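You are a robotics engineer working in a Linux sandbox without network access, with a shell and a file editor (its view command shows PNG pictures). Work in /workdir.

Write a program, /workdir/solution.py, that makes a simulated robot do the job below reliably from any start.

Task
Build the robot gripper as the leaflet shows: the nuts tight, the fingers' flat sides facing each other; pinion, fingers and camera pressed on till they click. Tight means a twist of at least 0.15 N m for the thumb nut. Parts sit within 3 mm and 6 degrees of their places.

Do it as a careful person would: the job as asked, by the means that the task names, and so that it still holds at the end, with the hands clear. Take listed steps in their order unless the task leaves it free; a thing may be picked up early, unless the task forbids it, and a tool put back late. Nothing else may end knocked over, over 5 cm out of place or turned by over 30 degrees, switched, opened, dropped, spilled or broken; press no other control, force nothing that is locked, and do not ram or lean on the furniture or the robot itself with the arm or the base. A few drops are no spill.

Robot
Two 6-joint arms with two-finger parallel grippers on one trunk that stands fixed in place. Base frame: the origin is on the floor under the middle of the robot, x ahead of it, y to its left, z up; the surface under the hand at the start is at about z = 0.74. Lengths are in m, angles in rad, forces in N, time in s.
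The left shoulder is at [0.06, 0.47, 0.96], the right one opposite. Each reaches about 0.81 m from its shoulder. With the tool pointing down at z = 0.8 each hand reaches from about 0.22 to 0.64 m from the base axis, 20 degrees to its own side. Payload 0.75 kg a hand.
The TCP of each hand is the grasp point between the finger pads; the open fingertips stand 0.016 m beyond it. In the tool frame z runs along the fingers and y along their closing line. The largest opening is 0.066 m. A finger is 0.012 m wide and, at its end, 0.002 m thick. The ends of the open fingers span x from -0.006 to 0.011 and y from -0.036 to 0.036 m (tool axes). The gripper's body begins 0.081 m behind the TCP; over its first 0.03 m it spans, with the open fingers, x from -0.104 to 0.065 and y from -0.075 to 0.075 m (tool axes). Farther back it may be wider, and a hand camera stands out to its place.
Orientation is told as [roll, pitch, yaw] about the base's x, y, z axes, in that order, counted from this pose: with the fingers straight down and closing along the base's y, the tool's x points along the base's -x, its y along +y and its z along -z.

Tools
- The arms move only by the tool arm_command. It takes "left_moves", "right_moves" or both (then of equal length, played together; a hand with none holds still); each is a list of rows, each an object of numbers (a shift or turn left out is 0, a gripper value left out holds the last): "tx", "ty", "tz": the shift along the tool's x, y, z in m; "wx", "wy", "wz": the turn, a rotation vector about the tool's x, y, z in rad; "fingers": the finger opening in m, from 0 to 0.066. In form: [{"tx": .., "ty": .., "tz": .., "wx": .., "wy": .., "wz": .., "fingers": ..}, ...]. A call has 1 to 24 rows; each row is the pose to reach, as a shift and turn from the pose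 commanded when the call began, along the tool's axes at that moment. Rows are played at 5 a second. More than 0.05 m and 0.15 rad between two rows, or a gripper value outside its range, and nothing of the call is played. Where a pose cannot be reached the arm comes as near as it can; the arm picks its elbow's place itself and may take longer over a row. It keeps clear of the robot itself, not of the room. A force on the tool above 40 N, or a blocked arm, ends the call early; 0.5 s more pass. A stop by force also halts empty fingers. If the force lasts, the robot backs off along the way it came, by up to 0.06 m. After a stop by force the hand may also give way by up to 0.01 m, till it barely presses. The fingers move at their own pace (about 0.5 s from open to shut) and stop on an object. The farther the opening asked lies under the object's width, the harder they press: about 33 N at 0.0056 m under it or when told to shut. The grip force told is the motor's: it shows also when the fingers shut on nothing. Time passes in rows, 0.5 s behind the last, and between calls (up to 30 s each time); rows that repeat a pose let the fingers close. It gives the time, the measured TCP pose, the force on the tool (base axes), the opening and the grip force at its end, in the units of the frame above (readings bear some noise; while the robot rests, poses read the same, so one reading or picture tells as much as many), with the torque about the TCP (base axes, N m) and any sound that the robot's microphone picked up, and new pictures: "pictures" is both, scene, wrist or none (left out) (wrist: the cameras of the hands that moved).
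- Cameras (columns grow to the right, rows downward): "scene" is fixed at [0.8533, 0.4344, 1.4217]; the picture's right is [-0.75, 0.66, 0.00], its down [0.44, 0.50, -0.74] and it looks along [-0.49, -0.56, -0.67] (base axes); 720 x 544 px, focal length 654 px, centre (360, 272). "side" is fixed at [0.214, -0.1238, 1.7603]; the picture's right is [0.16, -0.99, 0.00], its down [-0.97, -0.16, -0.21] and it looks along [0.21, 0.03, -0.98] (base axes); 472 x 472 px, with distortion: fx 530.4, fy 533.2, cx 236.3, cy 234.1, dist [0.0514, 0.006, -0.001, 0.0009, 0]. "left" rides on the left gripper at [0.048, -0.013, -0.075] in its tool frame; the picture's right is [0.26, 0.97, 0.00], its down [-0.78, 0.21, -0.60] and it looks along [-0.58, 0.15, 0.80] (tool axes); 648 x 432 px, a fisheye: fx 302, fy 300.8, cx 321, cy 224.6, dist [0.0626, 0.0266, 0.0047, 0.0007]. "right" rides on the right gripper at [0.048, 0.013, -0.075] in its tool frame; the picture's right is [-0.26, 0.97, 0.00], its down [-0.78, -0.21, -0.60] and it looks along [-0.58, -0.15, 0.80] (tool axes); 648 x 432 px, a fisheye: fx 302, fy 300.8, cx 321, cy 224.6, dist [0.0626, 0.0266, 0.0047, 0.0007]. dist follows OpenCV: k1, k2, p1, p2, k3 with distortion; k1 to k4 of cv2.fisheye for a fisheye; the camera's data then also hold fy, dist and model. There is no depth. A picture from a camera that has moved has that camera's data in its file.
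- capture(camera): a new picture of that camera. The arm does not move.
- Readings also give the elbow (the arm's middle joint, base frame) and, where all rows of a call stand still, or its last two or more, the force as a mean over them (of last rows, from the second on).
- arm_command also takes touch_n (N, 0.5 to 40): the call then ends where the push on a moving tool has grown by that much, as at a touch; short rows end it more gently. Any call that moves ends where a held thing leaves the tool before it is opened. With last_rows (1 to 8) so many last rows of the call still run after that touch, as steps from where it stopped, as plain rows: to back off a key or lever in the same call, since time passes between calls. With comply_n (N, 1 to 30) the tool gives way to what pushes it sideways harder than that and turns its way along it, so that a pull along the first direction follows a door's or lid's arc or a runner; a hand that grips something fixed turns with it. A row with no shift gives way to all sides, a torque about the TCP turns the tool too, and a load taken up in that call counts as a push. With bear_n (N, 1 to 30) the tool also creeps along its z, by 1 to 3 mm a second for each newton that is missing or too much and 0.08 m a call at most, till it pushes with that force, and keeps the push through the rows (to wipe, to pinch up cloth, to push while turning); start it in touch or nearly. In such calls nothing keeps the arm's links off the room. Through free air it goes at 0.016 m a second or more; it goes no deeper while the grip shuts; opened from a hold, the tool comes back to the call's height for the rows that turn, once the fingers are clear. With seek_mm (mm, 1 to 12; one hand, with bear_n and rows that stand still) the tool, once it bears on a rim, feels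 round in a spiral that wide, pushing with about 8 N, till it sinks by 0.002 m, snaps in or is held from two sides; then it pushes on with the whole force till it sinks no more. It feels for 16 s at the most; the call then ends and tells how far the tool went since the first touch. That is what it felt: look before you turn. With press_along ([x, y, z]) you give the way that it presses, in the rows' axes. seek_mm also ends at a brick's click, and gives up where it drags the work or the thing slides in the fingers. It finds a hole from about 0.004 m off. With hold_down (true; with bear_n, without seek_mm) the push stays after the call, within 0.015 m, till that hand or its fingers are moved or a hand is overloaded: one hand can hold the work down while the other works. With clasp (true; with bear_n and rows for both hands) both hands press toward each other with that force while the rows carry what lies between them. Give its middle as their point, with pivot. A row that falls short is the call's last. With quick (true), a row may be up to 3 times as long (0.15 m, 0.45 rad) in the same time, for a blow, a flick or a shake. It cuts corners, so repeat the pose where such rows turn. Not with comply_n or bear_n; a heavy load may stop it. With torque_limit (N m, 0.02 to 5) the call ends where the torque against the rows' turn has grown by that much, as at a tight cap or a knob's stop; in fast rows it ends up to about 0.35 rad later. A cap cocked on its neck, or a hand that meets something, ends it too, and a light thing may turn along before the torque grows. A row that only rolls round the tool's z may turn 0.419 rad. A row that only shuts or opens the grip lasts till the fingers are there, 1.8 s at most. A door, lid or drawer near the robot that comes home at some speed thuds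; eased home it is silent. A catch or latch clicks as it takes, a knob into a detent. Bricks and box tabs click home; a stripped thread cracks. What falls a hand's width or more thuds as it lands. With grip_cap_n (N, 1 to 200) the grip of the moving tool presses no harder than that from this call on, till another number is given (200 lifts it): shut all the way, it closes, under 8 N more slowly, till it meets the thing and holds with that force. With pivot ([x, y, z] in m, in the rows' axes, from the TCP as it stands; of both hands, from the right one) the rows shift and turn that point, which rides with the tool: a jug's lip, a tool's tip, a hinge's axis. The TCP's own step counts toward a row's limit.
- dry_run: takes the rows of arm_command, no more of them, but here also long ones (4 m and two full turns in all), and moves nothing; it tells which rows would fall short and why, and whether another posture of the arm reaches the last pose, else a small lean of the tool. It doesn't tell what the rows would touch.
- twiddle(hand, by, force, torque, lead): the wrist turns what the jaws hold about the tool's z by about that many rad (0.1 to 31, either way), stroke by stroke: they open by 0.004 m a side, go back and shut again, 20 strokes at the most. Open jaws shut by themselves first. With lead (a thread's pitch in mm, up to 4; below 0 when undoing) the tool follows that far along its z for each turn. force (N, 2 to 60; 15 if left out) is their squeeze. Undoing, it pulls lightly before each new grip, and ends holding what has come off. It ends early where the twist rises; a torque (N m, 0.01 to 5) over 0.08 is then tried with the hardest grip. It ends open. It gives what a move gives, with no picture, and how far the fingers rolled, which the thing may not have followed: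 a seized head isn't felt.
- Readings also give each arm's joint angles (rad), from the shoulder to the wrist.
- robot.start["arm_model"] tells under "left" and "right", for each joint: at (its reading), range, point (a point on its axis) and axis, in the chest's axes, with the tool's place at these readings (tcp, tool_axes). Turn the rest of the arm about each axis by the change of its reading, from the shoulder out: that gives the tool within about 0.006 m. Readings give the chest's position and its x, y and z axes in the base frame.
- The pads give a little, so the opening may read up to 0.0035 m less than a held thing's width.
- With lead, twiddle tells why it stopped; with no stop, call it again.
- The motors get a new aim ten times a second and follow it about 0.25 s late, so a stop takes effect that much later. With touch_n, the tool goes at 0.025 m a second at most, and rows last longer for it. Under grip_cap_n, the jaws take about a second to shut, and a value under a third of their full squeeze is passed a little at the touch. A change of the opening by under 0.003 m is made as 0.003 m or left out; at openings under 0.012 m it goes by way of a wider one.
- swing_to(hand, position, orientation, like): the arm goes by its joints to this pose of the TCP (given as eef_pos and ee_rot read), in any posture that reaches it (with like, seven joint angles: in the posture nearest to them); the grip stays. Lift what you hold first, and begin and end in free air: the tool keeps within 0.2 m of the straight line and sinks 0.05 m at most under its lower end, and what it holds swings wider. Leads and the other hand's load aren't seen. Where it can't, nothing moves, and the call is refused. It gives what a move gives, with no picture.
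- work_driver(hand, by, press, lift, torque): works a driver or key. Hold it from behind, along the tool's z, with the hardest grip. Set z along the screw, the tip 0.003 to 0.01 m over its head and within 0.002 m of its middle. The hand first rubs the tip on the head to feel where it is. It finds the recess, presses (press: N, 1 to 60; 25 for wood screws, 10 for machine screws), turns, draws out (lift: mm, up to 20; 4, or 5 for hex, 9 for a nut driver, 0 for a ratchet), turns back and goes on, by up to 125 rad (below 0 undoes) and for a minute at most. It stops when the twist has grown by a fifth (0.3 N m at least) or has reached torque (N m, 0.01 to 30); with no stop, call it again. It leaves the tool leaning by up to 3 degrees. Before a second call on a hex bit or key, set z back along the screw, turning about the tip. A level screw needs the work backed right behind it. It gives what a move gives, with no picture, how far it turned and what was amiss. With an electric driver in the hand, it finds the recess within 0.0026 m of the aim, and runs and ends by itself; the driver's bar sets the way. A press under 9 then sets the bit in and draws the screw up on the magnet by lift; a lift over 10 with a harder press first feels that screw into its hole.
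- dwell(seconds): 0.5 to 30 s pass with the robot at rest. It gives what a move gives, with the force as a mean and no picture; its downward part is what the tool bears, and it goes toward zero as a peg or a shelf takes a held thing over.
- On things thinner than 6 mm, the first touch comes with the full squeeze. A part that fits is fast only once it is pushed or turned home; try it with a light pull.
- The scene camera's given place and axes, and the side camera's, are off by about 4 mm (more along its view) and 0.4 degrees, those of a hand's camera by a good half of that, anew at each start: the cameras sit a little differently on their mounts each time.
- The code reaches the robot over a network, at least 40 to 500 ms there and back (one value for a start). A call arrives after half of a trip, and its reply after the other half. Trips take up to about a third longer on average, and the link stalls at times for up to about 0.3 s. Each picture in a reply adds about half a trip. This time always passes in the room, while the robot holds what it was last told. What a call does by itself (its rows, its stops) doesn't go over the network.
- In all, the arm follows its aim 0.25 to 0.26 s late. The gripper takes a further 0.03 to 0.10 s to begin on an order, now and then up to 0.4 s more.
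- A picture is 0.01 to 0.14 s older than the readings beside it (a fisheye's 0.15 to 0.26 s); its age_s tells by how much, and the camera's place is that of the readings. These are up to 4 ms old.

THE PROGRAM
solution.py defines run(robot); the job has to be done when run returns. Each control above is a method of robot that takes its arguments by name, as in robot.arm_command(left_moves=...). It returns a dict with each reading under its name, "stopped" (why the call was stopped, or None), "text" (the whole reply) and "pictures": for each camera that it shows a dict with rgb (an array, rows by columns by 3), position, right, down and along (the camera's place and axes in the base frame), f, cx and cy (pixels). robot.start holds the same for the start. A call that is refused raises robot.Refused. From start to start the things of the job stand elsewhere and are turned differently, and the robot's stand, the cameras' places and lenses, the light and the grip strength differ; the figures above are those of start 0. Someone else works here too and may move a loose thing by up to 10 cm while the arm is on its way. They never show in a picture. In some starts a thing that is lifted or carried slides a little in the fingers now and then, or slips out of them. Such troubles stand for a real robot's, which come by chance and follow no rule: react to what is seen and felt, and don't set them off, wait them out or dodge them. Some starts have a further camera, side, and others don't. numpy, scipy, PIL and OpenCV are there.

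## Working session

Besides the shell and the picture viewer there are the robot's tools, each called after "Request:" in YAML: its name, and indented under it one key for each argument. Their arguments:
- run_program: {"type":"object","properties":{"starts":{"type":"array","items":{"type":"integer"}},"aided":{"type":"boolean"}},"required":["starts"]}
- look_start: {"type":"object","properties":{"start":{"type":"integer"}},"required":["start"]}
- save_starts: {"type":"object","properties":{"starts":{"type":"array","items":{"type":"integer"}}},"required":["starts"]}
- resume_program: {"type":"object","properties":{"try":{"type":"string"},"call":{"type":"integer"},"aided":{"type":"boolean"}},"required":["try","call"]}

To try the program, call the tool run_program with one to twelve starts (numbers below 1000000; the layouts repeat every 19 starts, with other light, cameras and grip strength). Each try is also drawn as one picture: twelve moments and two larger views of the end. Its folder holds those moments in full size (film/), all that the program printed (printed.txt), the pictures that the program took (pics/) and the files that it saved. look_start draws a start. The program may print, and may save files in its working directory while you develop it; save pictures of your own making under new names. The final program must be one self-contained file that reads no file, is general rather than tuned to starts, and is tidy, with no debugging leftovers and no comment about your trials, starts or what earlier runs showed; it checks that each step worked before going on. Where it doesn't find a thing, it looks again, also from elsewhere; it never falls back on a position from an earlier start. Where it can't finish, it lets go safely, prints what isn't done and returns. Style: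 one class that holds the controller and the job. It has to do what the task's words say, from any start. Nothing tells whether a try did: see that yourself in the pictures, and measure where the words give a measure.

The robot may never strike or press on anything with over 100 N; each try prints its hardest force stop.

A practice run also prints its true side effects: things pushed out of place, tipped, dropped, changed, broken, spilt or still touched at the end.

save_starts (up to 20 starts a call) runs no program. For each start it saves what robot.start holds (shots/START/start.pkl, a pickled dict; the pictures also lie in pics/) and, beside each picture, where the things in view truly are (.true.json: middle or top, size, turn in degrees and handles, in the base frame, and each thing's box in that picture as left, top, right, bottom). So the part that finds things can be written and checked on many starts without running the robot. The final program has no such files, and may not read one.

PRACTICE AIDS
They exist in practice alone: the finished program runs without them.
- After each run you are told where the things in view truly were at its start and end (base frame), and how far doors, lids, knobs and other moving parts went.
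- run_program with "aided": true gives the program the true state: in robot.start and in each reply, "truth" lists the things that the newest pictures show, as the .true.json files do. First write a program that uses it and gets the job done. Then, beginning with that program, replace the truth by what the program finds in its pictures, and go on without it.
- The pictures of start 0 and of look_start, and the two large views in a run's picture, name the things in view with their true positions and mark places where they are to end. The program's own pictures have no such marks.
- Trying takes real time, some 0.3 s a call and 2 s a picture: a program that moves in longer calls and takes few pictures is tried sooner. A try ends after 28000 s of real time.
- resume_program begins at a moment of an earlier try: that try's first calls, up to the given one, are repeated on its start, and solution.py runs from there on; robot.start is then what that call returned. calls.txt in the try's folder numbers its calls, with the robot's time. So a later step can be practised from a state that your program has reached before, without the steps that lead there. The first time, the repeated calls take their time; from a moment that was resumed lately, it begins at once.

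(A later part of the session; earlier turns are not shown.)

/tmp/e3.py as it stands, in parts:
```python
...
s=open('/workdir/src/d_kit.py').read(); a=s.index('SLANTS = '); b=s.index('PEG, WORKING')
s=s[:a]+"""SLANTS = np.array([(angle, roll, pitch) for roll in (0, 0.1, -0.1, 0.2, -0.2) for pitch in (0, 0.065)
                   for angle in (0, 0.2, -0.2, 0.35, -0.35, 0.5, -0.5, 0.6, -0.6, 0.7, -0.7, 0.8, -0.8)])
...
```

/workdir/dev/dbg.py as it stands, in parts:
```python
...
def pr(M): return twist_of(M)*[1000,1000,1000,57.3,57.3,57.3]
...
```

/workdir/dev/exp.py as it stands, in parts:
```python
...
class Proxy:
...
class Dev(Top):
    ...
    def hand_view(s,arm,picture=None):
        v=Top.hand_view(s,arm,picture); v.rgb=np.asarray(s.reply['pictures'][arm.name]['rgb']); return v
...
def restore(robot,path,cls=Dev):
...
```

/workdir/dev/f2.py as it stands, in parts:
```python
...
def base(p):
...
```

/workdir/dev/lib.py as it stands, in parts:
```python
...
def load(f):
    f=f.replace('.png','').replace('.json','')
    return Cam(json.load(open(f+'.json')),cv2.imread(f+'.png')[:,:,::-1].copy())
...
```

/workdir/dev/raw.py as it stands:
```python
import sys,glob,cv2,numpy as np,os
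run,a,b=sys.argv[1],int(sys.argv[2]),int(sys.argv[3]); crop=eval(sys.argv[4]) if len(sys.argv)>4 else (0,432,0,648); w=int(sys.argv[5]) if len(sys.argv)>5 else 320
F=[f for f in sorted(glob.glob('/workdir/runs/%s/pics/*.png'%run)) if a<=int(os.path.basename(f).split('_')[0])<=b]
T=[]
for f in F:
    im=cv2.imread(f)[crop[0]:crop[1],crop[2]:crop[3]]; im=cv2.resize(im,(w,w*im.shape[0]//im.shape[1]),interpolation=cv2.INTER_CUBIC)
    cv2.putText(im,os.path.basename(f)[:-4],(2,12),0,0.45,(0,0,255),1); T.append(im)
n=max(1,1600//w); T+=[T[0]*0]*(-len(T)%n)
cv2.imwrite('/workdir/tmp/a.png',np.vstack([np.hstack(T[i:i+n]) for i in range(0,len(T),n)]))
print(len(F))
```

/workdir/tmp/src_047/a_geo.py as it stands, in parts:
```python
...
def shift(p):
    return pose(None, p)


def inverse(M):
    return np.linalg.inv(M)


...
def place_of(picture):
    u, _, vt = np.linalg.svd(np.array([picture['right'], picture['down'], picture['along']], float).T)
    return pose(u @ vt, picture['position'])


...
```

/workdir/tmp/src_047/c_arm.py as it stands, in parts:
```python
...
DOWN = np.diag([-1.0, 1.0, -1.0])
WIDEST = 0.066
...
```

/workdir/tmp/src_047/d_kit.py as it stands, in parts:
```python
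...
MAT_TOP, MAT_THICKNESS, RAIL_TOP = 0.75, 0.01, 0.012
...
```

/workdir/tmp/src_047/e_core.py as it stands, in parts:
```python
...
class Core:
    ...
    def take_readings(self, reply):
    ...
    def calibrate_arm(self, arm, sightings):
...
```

View /workdir/runs/047_start135/film.png

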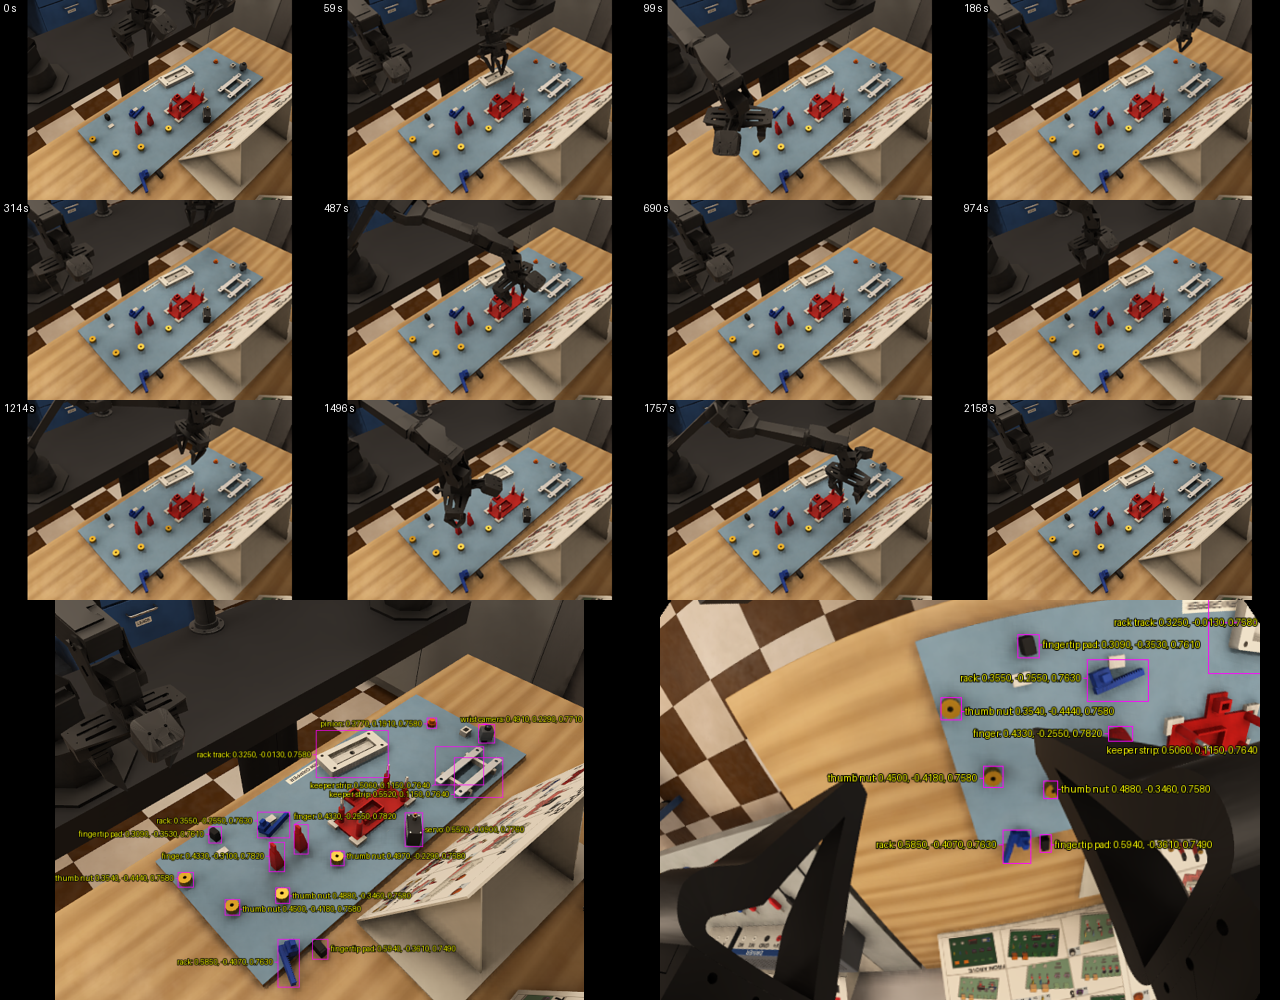

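```bash
cd /workdir; cat src/f_find.py; sed -n 232,400p src/e_core.py
```

```text
from e_core import *


class Finder(Core):

    # ------------------------------------------------------------ finding the loose parts

    def known_things(self, without=None):
        return self.obstacles(without) + [(self.fixtures.flat, self.base)]

    def blots(self, view, colour, masks):
        """Blots of a colour that are not on these things: a point behind each one's middle, its radius and its area."""
        mask = likeness(view.image[::2, ::2] * view.gain, colour) > 0.2
        cells = np.argwhere(mask)
        eye, ways = view.camera[:3, 3], rays(view.lens, cells[:, ::-1] * 2.0) @ view.camera[:3, :3].T
        lengths = (self.base[2, 3] - eye[2]) / np.minimum(ways[:, 2], -0.05)
        ground = eye + ways * lengths[:, None]
        local = move(inverse(self.base), ground)
        keep = (lengths < 0.45) & ((local[:, :2] > WORK_LOW) & (local[:, :2] < WORK_HIGH)).all(1)
        keep &= (before_leaflet(local) > -0.01) & in_picture(view, move(inverse(view.camera), ground))[1]
        for shape, M in [(shape, view.camera @ N) for shape, N, _ in view.covers] + masks:
            back = inverse(M)
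            keep[keep] = ~blocked(shape, move(back, eye), move(back, ground[keep]), -1.5 * MM)
        mask[tuple(cells[~keep].T)] = False
        count, labels = cv2.connectedComponents(cv2.morphologyEx(mask.astype(np.uint8), cv2.MORPH_OPEN, np.ones((2, 2))))
        found = []
        for label in range(1, count):
            own = labels[tuple(cells.T)] == label
            if own.any():
                way, length = unit(ways[own].max(0) + ways[own].min(0)), lengths[own].mean()
                found.append(Rec(view=view, point=eye + way * length, area=own.sum() * (2 * length / view.lens.f[0]) ** 2,
                                 radius=np.linalg.norm(ways[own] - way, axis=1).max() * length, cost=length / -way[2]))
        return found

    def ground_under(self, kind, points):
        """Under each of some points, the height of what a loose part could rest on."""
        floor, eye = self.floor_under(points), points.mean(0) + 5 * UP
        if kind.name == 'keeper':
            on_rails = (np.abs(move(inverse(self.base), points) - self.fixtures.rails.middle)[:, :2] < 0.044).all(1)
            floor = floor + RAIL_TOP * on_rails
        fixed = [(shape, self.base) for shape in (self.base_red, self.fixtures.rails, self.fixtures.socket)]
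        fixed += [(part.kind.shape, part.pose) for part in self.parts if part.step]
        share = entries(fixed, eye, np.c_[points[:, :2], floor] - eye).min(0)
        return eye[2] + (floor - eye[2]) * np.minimum(share, 1)

    def on_ray(self, kind, turns, eye, point):
        """For each of some rotations, the pose of a part that rests on the ground with its middle on a ray."""
        shape, way, poses = kind.shape, (point - eye) / (point - eye)[2], []
        levels = self.base[2, 3] + np.arange(0.1, -0.012, -0.002)
        ground = self.ground_under(kind, eye + way * (levels - eye[2])[:, None])
        for R in turns:
            height = (R @ shape.middle)[2] - (shape.corners @ R[2]).min()
            floor = ground[np.argmax(np.r_[(levels - height)[:-1] <= ground[:-1], True])]
            poses.append(laid(shape, R, (eye + way * (floor + height - eye[2]))[:2], floor))
        return poses

    def lies_level(self, kind, M):
        """Whether nothing under a part is higher than the ground round its centre, so that it cannot be leaning."""
        around = np.array([X, -X, Y, -Y]) * 0.004
        rim = self.ground_under(kind, (move(M, kind.shape.points[::4])[:, None] + around).reshape(-1, 3))
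        return self.ground_under(kind, move(M, kind.centre) + 1.5 * around).min() > rim.max() - 2 * MM

    def masks_for(self, kind, M, others):
        """Of some things, those to be left out of a part's picture; if it lies high up, only those of its colour."""
        low = move(M, kind.shape.corners)[:, 2].min() < self.base[2, 3] + 0.004
        return [(shape, N) for shape, N in others if low or kind.colour in shape.colours]

    def rate(self, view, kind, found, others):
        """How surely a fit shows the part: by the blot that it fills and by the edges that it explains."""
        seen = contrast(view, view.camera, kind.shape, found.pose, kind.colour, self.masks_for(kind, found.pose, others))
        edges = 0.4 + (found.support - 0.4) * found.count / kind.edge_count
        likely = 0.03 * ((kind.alike[:, :3, 2] @ found.pose[2, :3]).max() > 0.95) - 0.04 * (not at_rest(kind, found.pose))
        return (0.3 * seen.inside - 0.3 * seen.outside + 0.6 * edges) * min(1, 0.3 + seen.seen) + likely

    def identify(self, view, kind, point, slack, ups, others, most=6):
        """The poses, best first, in which a part may lie near a point with one of these directions up."""
        shape, eye, size = kind.shape, view.camera[:3, 3], 40 if kind.shape.radius < 0.03 else 56
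        poses = self.on_ray(kind, postures(kind, ups, 12 * int(1.5 + shape.radius / 0.018)), eye, point)
        half = 1.25 * shape.radius
        patch = make_patch(view, view.camera, move(poses[0], shape.middle), half + slack, int(size * (1 + slack / half)),
                           self.masks_for(kind, poses[0], others))
        matches, tried = match_outlines(patch, kind.colour, shape, poses, size), []
        upright = [match for match in matches if match[1][2, 2] > 0.95]
        reverse = [match for match in upright if match[1][:2, 0] @ upright[0][1][:2, 0] < -0.5]
        for _, M, way in upright[:1] + reverse[:1] + matches:
            rivals = [other for other, _ in tried if np.abs(other[2, :3] - M[2, :3]).max() < 0.01]
            if len(tried) < most and len(rivals) < 2 and all(unlike(kind, M, other) > 0.5 for other, _ in tried):
                tried.append((M, way))
        found = []
        for M, way in tried:
            M, = self.on_ray(kind, [M[:3, :3]], eye, move(M, shape.middle) + way)
            level = ups is kind.rests and self.lies_level(kind, M)
            found.append(self.refit(view, kind, M, LEVEL_SPREAD if level else LEANING_SPREAD, others))
        return sorted(found, key=lambda item: -item.score)

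    def refit(self, view, kind, M, spread, others):
        wide = 3.0 + 0.002 * view.lens.f[0] / np.linalg.norm(M[:3, 3] - view.camera[:3, 3])
        found = fit([(kind.shape, np.eye(4))], M, [(view, view.camera)], spread, (wide, 4, 3, 3, 2, 1.5, 1, 1),
                    kind.colour, others)
        return Rec(kind=kind, pose=found.pose, score=self.rate(view, kind, found, others), support=found.support,
                   eye=view.camera[:3, 3], step=None, failures=0, shunned=[], handy=False, sure=0)

    def take_stock(self, views):
        """Add the loose parts that these views show and that are not known yet: first beside known things, then on them."""
        for on_things, kind in itertools.product((False, True), sorted(self.kit.values(), key=lambda kind: -kind.shape.radius)):
            if not self.lacking(kind):
                continue
            sides = np.sort(kind.shape.high - kind.shape.low)
            usual, doubtful = 0.8 * sides[2] * np.mean(sides[:2]), []
            masks = [(shape, M) for shape, M in self.known_things() if not on_things or kind.colour in shape.colours]
            blots = [blot for view in views for blot in self.blots(view, kind.colour, masks) if 0.2 < blot.area / usual < 4]
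            for blot in sorted(blots, key=lambda blot: blot.cost + 0.2 * abs(np.log(blot.area / usual)))[:8 + 4 * kind.count]:
                known = self.known_things()
                explained = any(blocked(shape, move(inverse(M), blot.view.camera[:3, 3]), move(inverse(M), blot.point[None]))[0]
                                for shape, M in known if shape is kind.shape)
                if self.lacking(kind) and not explained:
                    slack = max(0.008, blot.radius - 0.5 * kind.shape.radius)
                    part = self.identify(blot.view, kind, blot.point, slack, kind.rests, known, 4)[0]
                    self.note('blot', blot, part)
                    if part.score > 0.82:
                        self.admit(part)
                    elif part.score > (0.3 if on_things else 0.5):
                        doubtful.append(part)
            for part in sorted(doubtful, key=lambda part: self.doubt(part) - part.score):
                if on_things or not self.doubt(part):
                    self.admit(part)

    def doubt(self, part):
        """How often a close look found no such part at this place."""
        middle = move(part.pose, part.kind.shape.middle)
        return sum(kind is part.kind and np.linalg.norm(middle - point) < 0.02 for kind, point in self.decoys)

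    def lacking(self, kind):
        return kind.count - sum(part.kind is kind for part in self.parts)

    def admit(self, part):
        """Take a part on the list, unless all of its kind are there or something else fills its place."""
        shape, middle = part.kind.shape, move(part.pose, part.kind.shape.middle)
        if self.lacking(part.kind) and before_leaflet(move(inverse(self.base), middle)) > -0.005 and all(
                distance_between(shape, part.pose, other, M) > -4 * MM and np.linalg.norm(middle - move(M, other.middle)) > 0.012
                for other, M in self.obstacles() if other is not self.fixtures.rails and other is not self.fixtures.pegs):
            self.parts.append(part)

    def survey_poses(self, low, high):
        """Few tool poses, each with its arm, from which the hand cameras see all of a rectangle on the table."""
        xs, ys = (np.linspace(a + 0.02, b - 0.02, int((b - a) / 0.025)) for a, b in zip(low, high))
        cells = np.stack([*np.meshgrid(xs, ys), np.zeros((len(ys), len(xs)))], -1).reshape(-1, 3)
        cells = move(self.base, cells[before_leaflet(cells) > 0.01])
        round_ = np.array([(0.025, 0, 0), (-0.025, 0, 0), (0, 0.025, 0), (0, -0.025, 0), (0, 0, 0.03)])
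        options = []
        for arm in self.arms:
            for target in cells[self.rng.permutation(len(cells))[:40]]:
                for cost, tool in self.viewpoints(arm, target, 0.26, (-0.3, 0, 1), (-0.35, 0, 0.35))[:24:4]:
                    if cost < 1 and tool[1, 3] * arm.side > -0.12 and self.clearance(arm, tool, WIDEST, []) > 0.019:
                        seen = Rec(image=np.empty((*arm.picture_size, 0)), lens=arm.lens)
                        points = move(inverse(tool @ arm.mount), cells[:, None] + round_)
                        free = in_picture(seen, points)[1].all(1)
                        ways = cells - (tool @ arm.mount)[:3, 3]
                        free &= (np.linalg.norm(ways, axis=1) < 0.36) & (unit(ways)[:, 2] < -0.65)
                        for N in jaw_poses(WIDEST):
                            back = inverse(N) @ arm.mount
                            free[free] = ~blocked(JAW, back[:3, 3], move(back, points[free].reshape(-1, 3))).reshape(-1, 5).any(1)
                        options.append((free, cost, arm, tool))
        unseen, chosen = np.ones(len(cells), bool), []
        while options and len(chosen) < 12:
            free, _, arm, tool = max(options, key=lambda o: (o[0] & unseen).sum() * (1 - 0.3 * o[1]))
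            if (free & unseen).sum() < 3:
                break
            unseen &= ~free
            chosen.append((arm, tool))
        return sorted(chosen, key=lambda item: (item[0].parked, item[0].side, -abs(item[1][1, 3])))

    def survey(self):
        """Look over the whole work area and find the loose parts anew."""
        views = [self.look_from(arm, tool, fingers=WIDEST) for arm, tool in self.survey_poses(WORK_LOW, WORK_HIGH)]
        earlier, self.parts = self.parts, [part for part in self.parts if part.step]
        self.note('survey', views)
        self.take_stock(views)
        for part, old in itertools.product(self.parts, earlier):
            if part.kind is old.kind and (np.abs(part.pose - old.pose) < (0.2, 0.2, 0.2, 0.006)).all():
                part.shunned = old.shunned

    def close_view(self, part, earlier):
        """Look at a part from near by, if possible from another side than in some earlier views."""
        shape, choices = part.kind.shape, []
        target = move(part.pose, shape.middle)
        things = [(other, inverse(N)) for other, N in self.obstacles(part)
                  if other is not self.fixtures.rails and depth_in(other, move(inverse(N), target)) < -0.006]
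        for arm, distance in itertools.product(self.arms, (0.15, 0.18, 0.22)):
            for cost, M in self.viewpoints(arm, target, distance + 0.6 * shape.radius, (-0.42, 0, 1), (0, 0.25, 0.5))[:40]:
                way = unit(target - (M @ arm.mount)[:3, 3])
                novelty = min([np.linalg.norm(way - unit(target - view.camera[:3, 3])) for view in earlier], default=0)
                choices.append((cost + 5 * distance + 0.3 * arm.parked + 2 * (way[2] + 0.8) ** 2 - 2 * min(novelty, 0.8), arm, M))
        for _, arm, M in sorted(choices, key=lambda choice: choice[0]):
            eye = (M @ arm.mount)[:3, 3]
            if self.is_roomy(arm, M) and not any(blocked(other, move(back, eye), move(back, target[None]), -0.005)[0]
                                                 for other, back in things):
                return self.look_from(arm, M, fingers=WIDEST)
        raise Trouble(f'there is no view of the {part.kind.name}')

    def inspect(self, part):
        """Make sure of a loose part's pose by close views; tells whether the part is there."""
        kind, views, guesses, others, before = part.kind, [], [], self.obstacles(part), part.pose
        for _ in range(3):
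            view, point = self.close_view(part, views), move(part.pose, kind.shape.middle)
            found = self.identify(view, kind, point, 0.01 + 0.3 * kind.shape.radius, kind.rests, others)
            if 0.3 < found[0].score < 0.85:
                point = move(found[0].pose, kind.shape.middle)
                found += self.identify(view, kind, point, 0.3 * kind.shape.radius, kind.leans, others)
                found.append(self.refit(view, kind, part.pose, LEANING_SPREAD, others))
                found.sort(key=lambda guess: -guess.score)
            if found[0].score < 0.4 and not views:
                return False
            spread = (0.004, 0.004, 0.004, 0.06, 0.06, 0.06)
            guesses = [seen + [self.refit(view, kind, seen[0].pose, spread, others)] for seen in guesses[:3]]
            guesses += [[guess] + [self.refit(old, kind, guess.pose, spread, others) for old in views] for guess in found[:3]]
            views.append(view)
            guesses.sort(key=lambda seen: -sum(guess.score for guess in seen))
            scores = [np.mean([guess.score for guess in seen]) for seen in guesses]
            part.pose, part.score = self.merged(guesses[0]), scores[0]
            rival = max([score for score, seen in zip(scores, guesses) if unlike(kind, seen[0].pose, part.pose) > 0.5], default=0)
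            self.note('inspect', view, part, rival)
            plain = part.pose[2, 2] > 0.95 and part.score > 0.82 and at_rest(kind, part.pose) and self.lies_level(kind, part.pose)
            if (plain or len(views) > 1) and part.score > 0.7 and part.score > rival + 0.04:
                break
        if part.score > 0.55 and kind.name == 'pad':
            part.sure *= (before[:3, 2] @ part.pose[:3, 2]) ** 3
            self.find_open_end(part, views)
        return part.score > 0.55

    def find_open_end(self, pad, views):
        """Turn a pad's pose end for end if its hole, a dark patch in one end face, is at the other end; tells whether it was."""
        shape, evidence = pad.kind.shape, pad.sure
        strips = [np.stack([*np.meshgrid(np.linspace(*xs, 7), ys), np.zeros((2, 7))], -1) * MM
                  for xs, ys in (((-4, 4), (-0.8, 0.8)), ((-6, 6), (3.9, 4.3)), ((-6, 6), (-4.3, -3.9)),
                                 ((6.6, 7.4), (-1.5, 1.5)), ((-7.4, -6.6), (-1.5, 1.5)))]
        for view in views:
            M = inverse(view.camera) @ self.refit(view, pad.kind, pad.pose, np.repeat([0.003, 0.05], 3), self.obstacles(pad)).pose
            facing = unit(inverse(M)[:3, 3] - shape.middle)[2]
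            end = UP * (shape.high if facing > 0 else shape.low)
            middle, *rim = (sample(view.image, project(view.lens, move(M, strip + end))).mean() + 4 for strip in strips)
            evidence += np.clip(np.log(middle / min(rim)) / 0.12 + 1, -1.5, 1) * facing ** 3
        self.note('open end', pad, evidence, len(views))
        pad.sure = min(abs(evidence), 0.7)
        if evidence < 0:
            pad.pose = pad.pose @ pad.kind.looks_alike[-1]
        return evidence < 0

    def merged(self, seen):
        """One pose from several sightings, each of them sure across its line of sight and less so along it."""
        kind, best = seen[0].kind, max(seen, key=lambda guess: guess.score)
        R, total, pull = best.pose[:3, :3], np.zeros((3, 3)), np.zeros(3)
        for guess in seen:
            middle = move(guess.pose, kind.shape.middle)
            way = unit(middle - guess.eye)
            weight = (np.eye(3) - 0.92 * np.outer(way, way)) * np.exp(10 * (guess.score - best.score))
            total, pull = total + weight, pull + weight @ middle
        up = R @ kind.ups[np.argmax(kind.ups @ R[2])]
        if up[2] > 0.998 and not kind.round:
            R = turn_onto(up, UP) @ R
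        M = pose(R, np.linalg.solve(total, pull) - R @ kind.shape.middle)
        gap = move(M, kind.shape.corners)[:, 2].min() - self.ground_under(kind, move(M, [kind.centre]))[0]
        way = unit(move(M, kind.shape.middle) - best.eye)
        return shift(-way * gap / way[2]) @ M if abs(gap) < 0.004 and self.lies_level(kind, M) else M
    def hand_view(self, arm, picture=None):
        """The hand camera's picture, with its true place, its colours balanced and the fingers masked."""
        view = make_view(picture or self.reply['pictures'][arm.name])
        view.arm, view.read, view.opening = arm, arm.read, arm.opening
        self.settle_view(view)
        self.balance(view, arm.gain)
        arm.gain = view.gain
        return view

    def settle_view(self, view):
        arm = view.arm
        view.tool = forward(arm.shoulder, backward(arm.shoulder, view.read) + arm.zero)
        view.camera = view.tool @ arm.mount
        view.covers = [(JAW, inverse(arm.mount) @ N, 0.7 * MM) for N in jaw_poses(view.opening)]

    def balance(self, view, fallback):
        """Scale the colours so that the mat has its usual one."""
        view.gain = fallback
        if self.base is not None:
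            grid = np.stack([*np.meshgrid(*np.linspace(MAT_LOW, MAT_HIGH, 50).T), np.zeros((50, 50))], -1)
            rgb, free = self.pixels_at(view, move(self.base, grid))
            rgb = rgb[free & (rgb.min(-1) > 50) & (rgb[..., 2] > 1.03 * rgb[..., 0]) & (rgb[..., 2] < 2 * rgb[..., 0])]
            if len(rgb) > 30:
                view.gain = MAT_COLOUR / np.median(rgb, axis=0)

    def pixels_at(self, view, grid):
        """The picture's colours at a grid of points, and which of them are in sight."""
        points = move(inverse(view.camera), grid)
        px, free = in_picture(view, points)
        for shape, N, margin in view.covers:
            back = inverse(N)
            free[free] = ~blocked(shape, back[:3, 3], move(back, points[free]), -2 * margin)
        return sample(view.image, px), free

    def look_from(self, arm, tool, **options):
        """A picture from a tool pose; a nearly straight arm is given longer to come to rest."""
        self.travel(self.use(arm), tool, rest=1 if backward(arm.shoulder, tool)[2] > 0.55 else 5, pictures='wrist', **options)
        return self.hand_view(arm)

    def look_again(self, arm):
        self.work_fingers(arm, None, pictures='wrist')
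        return self.hand_view(arm)

    def viewpoints(self, arm, target, distance, ray, leans=(0, 0.2, 0.4, 0.6), sways=(0,)):
        """Reachable tool poses whose camera sees a target along a ray of the tool's axes, with their costs."""
        out = unit((target - arm.shoulder) * (1, 1, 0))
        poses, costs = [], []
        for lean, sway, yaw in itertools.product(leans, sways, np.arange(24) * np.pi / 12):
            R = turn(np.cross(out, UP) * lean + out * sway) @ rot_z(yaw) @ DOWN
            poses.append(pose(R, target - R @ (unit(ray) * distance + arm.mount[:3, 3])))
            costs.append(lean ** 2 + sway ** 2 + 4 * max(0, (R @ unit(ray))[2] + 0.75))
        q = backward(arm.shoulder, np.array(poses))
        costs = costs + strain(arm, q) + 0.1 * np.abs(q - arm.q)[:, 5]
        return [(costs[i], poses[i]) for i in np.argsort(costs) if np.isfinite(costs[i])]

    def is_roomy(self, arm, tool, gap=0.015):
        return self.clearance(arm, tool, WIDEST, self.obstacles()) > gap

    # ------------------------------------------------------------ the base and the arms' true geometry

    def red_spots(self, view):
        """Places on the table, largest first, where a picture shows enough red to be the base."""
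        xs, ys = np.arange(0.2, 0.66, 0.002), np.arange(-0.45, 0.45, 0.002)
        grid = np.stack([*np.meshgrid(xs, ys), np.full((len(ys), len(xs)), MAT_TOP + 0.008)], -1)
        rgb, free = self.pixels_at(view, grid)
        mask = cv2.morphologyEx(((likeness(rgb, 'red') > 0.5) & free).astype(np.uint8), cv2.MORPH_OPEN, np.ones((3, 3)))
        count, _, stats, middles = cv2.connectedComponentsWithStats(mask)
        spots = [(stats[i, 4], np.array([xs[0] + 0.002 * middles[i, 0], ys[0] + 0.002 * middles[i, 1], MAT_TOP]))
                 for i in range(1, count) if stats[i, 4] > 700]
        return [spot for _, spot in sorted(spots, key=lambda item: -item[0])]

    def base_candidates(self):
        """Where the base may be: by the fixed cameras first, then by the hands' from several places."""
        for arm in self.arms:
            self.park(arm)
        for camera in ('scene', 'side'):
            if camera in self.robot.start['pictures']:
                yield from self.red_spots(make_view(self.robot.capture(camera=camera)['pictures'][camera]))[:2]
        for arm, y in itertools.product(self.arms, (0.1, 0.25)):
            yield from self.red_spots(self.look_from(arm, pose(DOWN, (0.42, y * arm.side, 0.95))))[:2]

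    def sight_base(self, view, guess, slack):
        """The base's pose as one picture shows it, searched within some slack of a guess."""
        starts = [guess]
        if slack:
            half = 1.15 * self.base_red.radius
            patch = make_patch(view, view.camera, move(guess, self.base_red.middle), half + slack, int(80 * (1 + slack / half)))
            turns = [guess @ pose(rot_z(a)) for a in np.linspace(-7, 7, 13) * slack]
            starts = [shift(way) @ M for _, M, way in match_outlines(patch, 'red', self.base_red, turns, 80)[:2]]
        sights, spread, fits = [(view, view.camera)], np.repeat([0.003 + slack / 3, 0.01 + slack * 2], 3), []
        for M in starts:
            if slack:
                M = fit([(self.base_red, np.eye(4))], M, sights, spread, (10, 8, 6, 6, 4, 3), 'red').pose
            fits.append(fit([(self.base_shape, np.eye(4))], M, sights, spread, (3, 2, 2, 1.5, 1, 1)))
        return max(fits, key=lambda found: found.support)

    def calibrate(self):
        """Find the base, and from views of it the zeros of both arms' joints and the places of their cameras."""
        sightings = []
        for spot in self.base_candidates():
            self.base = shift(spot)
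            arms = sorted(self.arms, key=lambda arm: np.linalg.norm(arm.shoulder - spot))
            if all(self.calibrate_arm(arm, sightings) for arm in arms):
                return
            self.base, sightings = None, []
        raise Trouble('the base was not found')

    def calibrate_arm(self, arm, sightings):
        views, taken = [], []
        for attempt in range(11):
            first = not any(s.arm is arm for s in sightings)
            target = move(self.base, (-0.008, 0, 0.015))
            choices = self.viewpoints(arm, target, 0.26 if first else 0.21, (-0.2, 0, 1), sways=(0, -0.35, 0.35))
            for i, (cost, M) in enumerate(choices):
                novelty = min([np.abs(backward(arm.shoulder, M) - q)[3:] @ (1, 1, 0.6) for q in taken], default=0)
                choices[i] = (cost - 2 * min(novelty, 1.0), M)
            tool = next(M for _, M in sorted(choices, key=lambda item: item[0])
                        if self.is_roomy(arm, M, 0.019) and M[2, 3] > MAT_TOP + 0.11)
            views.append(self.look_from(arm, tool, fingers=WIDEST))
            taken.append(arm.q)
            if attempt in (0, 2, 5):
                arm.by_fingers = fit_mount(views, inverse(arm.read) @ place_of(self.reply['pictures'][arm.name]))
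                arm.mount = arm.by_fingers.pose
                self.settle_view(views[-1])
            found = self.sight_base(views[-1], self.base, 0.06 if first else 0.015)
            self.note('base', views[-1], found)
            if found.support > 0.35 and found.count > 400:
                sightings.append(Rec(arm=arm, q=arm.q - arm.zero, base=inverse(views[-1].camera) @ found.pose))
                self.solve_geometry(sightings)
            elif attempt >= 2 and first:
                return False
            if sum(s.arm is arm for s in sightings) >= 7:
                break
        return True

    def solve_geometry(self, sightings):
        arms = [arm for arm in self.arms if any(s.arm is arm for s in sightings)]
        origin = self.base[:2, 3].copy()

        def unpack(x):
            base = pose(rot_z(x[3]), np.r_[origin + x[:2], MAT_TOP + x[2]])
            return base, [(arm, x[4 + 12 * k:10 + 12 * k], x[10 + 12 * k:16 + 12 * k]) for k, arm in enumerate(arms)]

        def misfit(x):
            base, unknowns = unpack(x)
            errors = [x[:4] / (0.02, 0.02, 0.001, 0.05)]
            for arm, zero, mount in unknowns:
                own = [s for s in sightings if s.arm is arm]
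                D = inverse(base) @ forward(arm.shoulder, np.array([s.q for s in own]) + zero) @ (
                    arm.by_fingers.pose @ twist(mount)) @ np.array([s.base for s in own])
                errors += [D[:, :3, 3].ravel() / 0.0004, Rotation.from_matrix(D[:, :3, :3]).as_rotvec().ravel() / 0.002,
                           zero / (0.02, 0.01, 0.01, 0.05, 0.05, 0.05), np.linalg.cholesky(arm.by_fingers.known).T @ mount]
            return np.concatenate(errors)

        x = np.concatenate([np.zeros(4)] + [np.r_[arm.zero, np.zeros(6)] for arm in arms])
        x = least_squares(misfit, least_squares(misfit, x, x_scale=0.01).x, loss='soft_l1', f_scale=2, x_scale=0.01).x
        self.base, unknowns = unpack(x)
        for arm, zero, mount in unknowns:
            arm.zero, arm.mount = zero, arm.by_fingers.pose @ twist(mount)
        self.take_readings(self.reply)
        self.note('geometry', x, misfit(x))

    def note(self, *what):
        pass
```

Request:
save_starts:
  starts: [135,138]

```text
shots/135: start.pkl, pics/000_scene.true.json, pics/000_right.true.json, pics/000_left.true.json, pics/000_side.true.json
shots/138: start.pkl, pics/000_scene.true.json, pics/000_right.true.json, pics/000_left.true.json, pics/000_side.true.json
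```

```bash
cd /workdir && cat > dev/t_135.py <<'E'
"""offline replay of a tidy run's calibration and surveys: look_from is fed with the recorded pictures in turn"""
import sys; sys.path.insert(0,'/workdir/dev')
from exp import *
import glob,json,os
class Rep(Dev):
    def say(s,*a): print(*a)
    def heard(s): return ''
    def save(s,name): pass
    def pic_(s,n,name):
        f='%s/pics/%03d_%s'%(s.RUN,n,name); d=json.load(open(f+'.json')); d['rgb']=cv2.imread(f+'.png')[...,::-1].copy(); return d
    def feed(s,arm,n,opening):
        d=s.pic_(n,arm.name); read=place_of(d)@inverse(arm.told); r=dict(s.reply)
        r[arm.name+'_eef_pos']=read[:3,3]; r[arm.name+'_ee_rot']=Rotation.from_matrix(read[:3,:3]@DOWN.T).as_euler('xyz'); r[arm.name+'_opening']=opening
        r['pictures']={arm.name:d}; s.take_readings(r); s.robot.n=n
    def look_from(s,arm,tool,**k):
        s.feed(arm,s.queue[arm.name].pop(0),WIDEST); return s.hand_view(arm)
    def see(s,n,opening=WIDEST):
        arm=[a for a in s.arms if os.path.exists('%s/pics/%03d_%s.png'%(s.RUN,n,a.name))][0]; s.feed(arm,n,opening); return s.hand_view(arm)
def calibrated(run,st,xy):
    ck='/tmp/c%d.pkl'%st
    if os.path.exists(ck): return restore(Rec(start={},Refused=Exception),ck,Rep)
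    start=pickle.load(open('/workdir/shots/%d/start.pkl'%st,'rb'))
    c=Rep(Proxy(Rec(start=start,Refused=Exception))); c.RUN='/workdir/runs/%s_start%d'%(run,st)
    for a in c.arms: a.told=a.mount.copy()
    c.queue={a.name:sorted(int(os.path.basename(f).split('_')[0]) for f in glob.glob(c.RUN+'/pics/*_%s.png'%a.name))[1:] for a in c.arms}
    c.base=shift((*xy,MAT_TOP)); S=[]
    for a in sorted(c.arms,key=lambda a:np.linalg.norm(a.shoulder-c.base[:3,3])): c.calibrate_arm(a,S)
    print(c.geo,pr(c.base)); Dev.save(c,'x'); os.rename('ck_x.pkl',ck); return c
if __name__=='__main__':
    os.makedirs('/tmp/o135',exist_ok=True); os.chdir('/tmp/o135'); os.system('rm -f *.jpg')
    c=calibrated('047',135,(0.455,-0.1)); print(c.queue['right'][:25],c.queue['left'][:25])
E
python dev/t_135.py 2>&1 | tail -22 | cut -c1-250; python dev/raw.py 047_start135 1 60 "(0,432,0,648)" 266
```

```text
base 0.69 1764
base 0.71 1733
base 0.72 1196
base 0.79 1284
base 0.73 1462
base 0.72 1290
base 0.72 1219
base 0.79 1770
base 0.75 1598
base 0.77 1239
base 0.79 1243
base 0.79 1412
base 0.76 1644
base 0.78 1739
rms 0.87 [463.62 -97.41 751.07   0.     0.     0.13]
ck x 30
[42, 43, 45, 46, 48, 49, 51, 52, 54, 55, 56, 58, 61, 62, 63, 86, 87, 88, 90, 91, 92, 93, 97, 99, 100] [32, 33, 35, 36, 38, 67, 68, 69, 74, 75, 77, 78, 80, 81, 82, 110, 111, 113, 114, 134, 135, 136, 138, 140, 141]
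32
```

View /workdir/tmp/a.png

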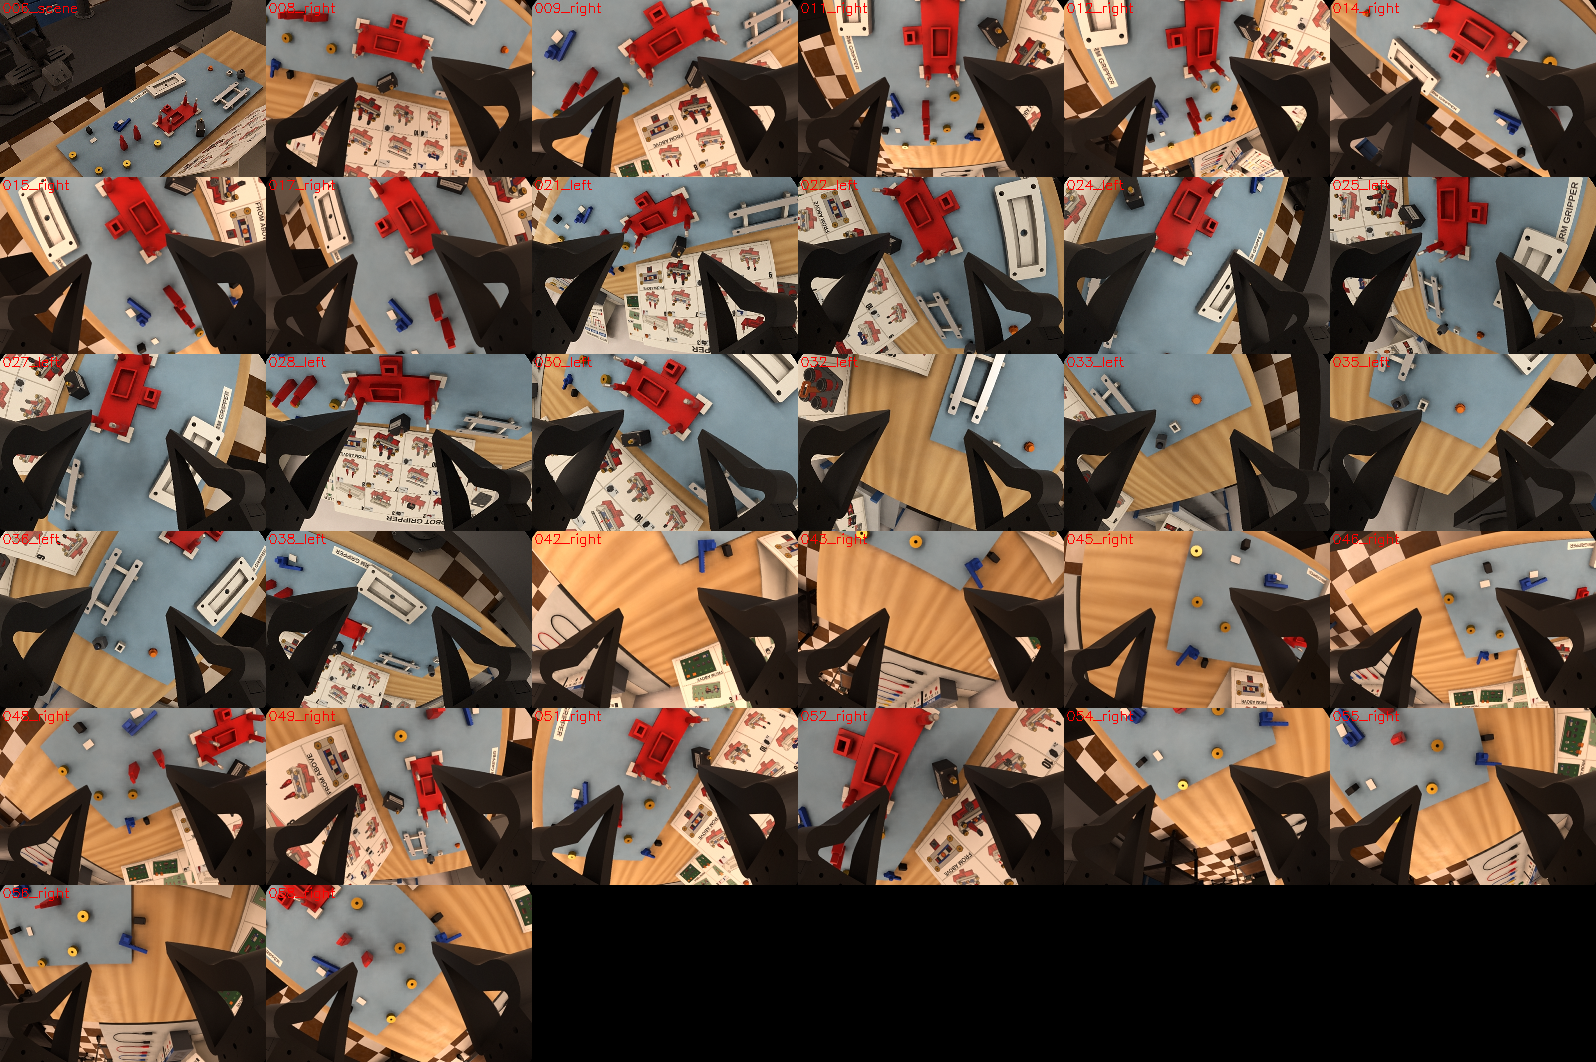

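```bash
cd /workdir && cat dev/t_135.py && grep -n "def balance" -A45 src/e_core.py && wc -l src/*
```

```text
"""offline replay of a tidy run's calibration and surveys: look_from is fed with the recorded pictures in turn"""
import sys; sys.path.insert(0,'/workdir/dev')
from exp import *
import glob,json,os
class Rep(Dev):
    def say(s,*a): print(*a)
    def heard(s): return ''
    def save(s,name): pass
    def pic_(s,n,name):
        f='%s/pics/%03d_%s'%(s.RUN,n,name); d=json.load(open(f+'.json')); d['rgb']=cv2.imread(f+'.png')[...,::-1].copy(); return d
    def feed(s,arm,n,opening):
        d=s.pic_(n,arm.name); read=place_of(d)@inverse(arm.told); r=dict(s.reply)
        r[arm.name+'_eef_pos']=read[:3,3]; r[arm.name+'_ee_rot']=Rotation.from_matrix(read[:3,:3]@DOWN.T).as_euler('xyz'); r[arm.name+'_opening']=opening
        r['pictures']={arm.name:d}; s.take_readings(r); s.robot.n=n
    def look_from(s,arm,tool,**k):
        s.feed(arm,s.queue[arm.name].pop(0),WIDEST); return s.hand_view(arm)
    def see(s,n,opening=WIDEST):
        arm=[a for a in s.arms if os.path.exists('%s/pics/%03d_%s.png'%(s.RUN,n,a.name))][0]; s.feed(arm,n,opening); return s.hand_view(arm)
def calibrated(run,st,xy):
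    ck='/tmp/c%d.pkl'%st
    if os.path.exists(ck): return restore(Rec(start={},Refused=Exception),ck,Rep)
    start=pickle.load(open('/workdir/shots/%d/start.pkl'%st,'rb'))
    c=Rep(Proxy(Rec(start=start,Refused=Exception))); c.RUN='/workdir/runs/%s_start%d'%(run,st)
    for a in c.arms: a.told=a.mount.copy()
    c.queue={a.name:sorted(int(os.path.basename(f).split('_')[0]) for f in glob.glob(c.RUN+'/pics/*_%s.png'%a.name))[1:] for a in c.arms}
    c.base=shift((*xy,MAT_TOP)); S=[]
    for a in sorted(c.arms,key=lambda a:np.linalg.norm(a.shoulder-c.base[:3,3])): c.calibrate_arm(a,S)
    print(c.geo,pr(c.base)); Dev.save(c,'x'); os.rename('ck_x.pkl',ck); return c
if __name__=='__main__':
    os.makedirs('/tmp/o135',exist_ok=True); os.chdir('/tmp/o135'); os.system('rm -f *.jpg')
    c=calibrated('047',135,(0.455,-0.1)); print(c.queue['right'][:25],c.queue['left'][:25])
247:    def balance(self, view, fallback):
248-        """Scale the colours so that the mat has its usual one."""
249-        view.gain = fallback
250-        if self.base is not None:
251-            grid = np.stack([*np.meshgrid(*np.linspace(MAT_LOW, MAT_HIGH, 50).T), np.zeros((50, 50))], -1)
252-            rgb, free = self.pixels_at(view, move(self.base, grid))
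253-            rgb = rgb[free & (rgb.min(-1) > 50) & (rgb[..., 2] > 1.03 * rgb[..., 0]) & (rgb[..., 2] < 2 * rgb[..., 0])]
254-            if len(rgb) > 30:
255-                view.gain = MAT_COLOUR / np.median(rgb, axis=0)
256-
257-    def pixels_at(self, view, grid):
258-        """The picture's colours at a grid of points, and which of them are in sight."""
259-        points = move(inverse(view.camera), grid)
260-        px, free = in_picture(view, points)
261-        for shape, N, margin in view.covers:
262-            back = inverse(N)
263-            free[free] = ~blocked(shape, back[:3, 3], move(back, points[free]), -2 * margin)
264-        return sample(view.image, px), free
265-
266-    def look_from(self, arm, tool, **options):
267-        """A picture from a tool pose; a nearly straight arm is given longer to come to rest."""
268-        self.travel(self.use(arm), tool, rest=1 if backward(arm.shoulder, tool)[2] > 0.55 else 5, pictures='wrist', **options)
269-        return self.hand_view(arm)
270-
271-    def look_again(self, arm):
272-        self.work_fingers(arm, None, pictures='wrist')
273-        return self.hand_view(arm)
274-
275-    def viewpoints(self, arm, target, distance, ray, leans=(0, 0.2, 0.4, 0.6), sways=(0,)):
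276-        """Reachable tool poses whose camera sees a target along a ray of the tool's axes, with their costs."""
277-        out = unit((target - arm.shoulder) * (1, 1, 0))
278-        poses, costs = [], []
279-        for lean, sway, yaw in itertools.product(leans, sways, np.arange(24) * np.pi / 12):
280-            R = turn(np.cross(out, UP) * lean + out * sway) @ rot_z(yaw) @ DOWN
281-            poses.append(pose(R, target - R @ (unit(ray) * distance + arm.mount[:3, 3])))
282-            costs.append(lean ** 2 + sway ** 2 + 4 * max(0, (R @ unit(ray))[2] + 0.75))
283-        q = backward(arm.shoulder, np.array(poses))
284-        costs = costs + strain(arm, q) + 0.1 * np.abs(q - arm.q)[:, 5]
285-        return [(costs[i], poses[i]) for i in np.argsort(costs) if np.isfinite(costs[i])]
286-
287-    def is_roomy(self, arm, tool, gap=0.015):
288-        return self.clearance(arm, tool, WIDEST, self.obstacles()) > gap
289-
290-    # ------------------------------------------------------------ the base and the arms' true geometry
291-
292-    def red_spots(self, view):
      0 src/__pycache__
    239 src/a_geo.py
    238 src/b_vision.py
    124 src/c_arm.py
    290 src/d_kit.py
    395 src/e_core.py
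    264 src/f_find.py
    137 src/g_plan.py
    194 src/h_hand.py
    329 src/i_fit.py
    143 src/j_nut.py
     79 src/k_job.py
   2432 totalwc: src/__pycache__: Is a directory
```

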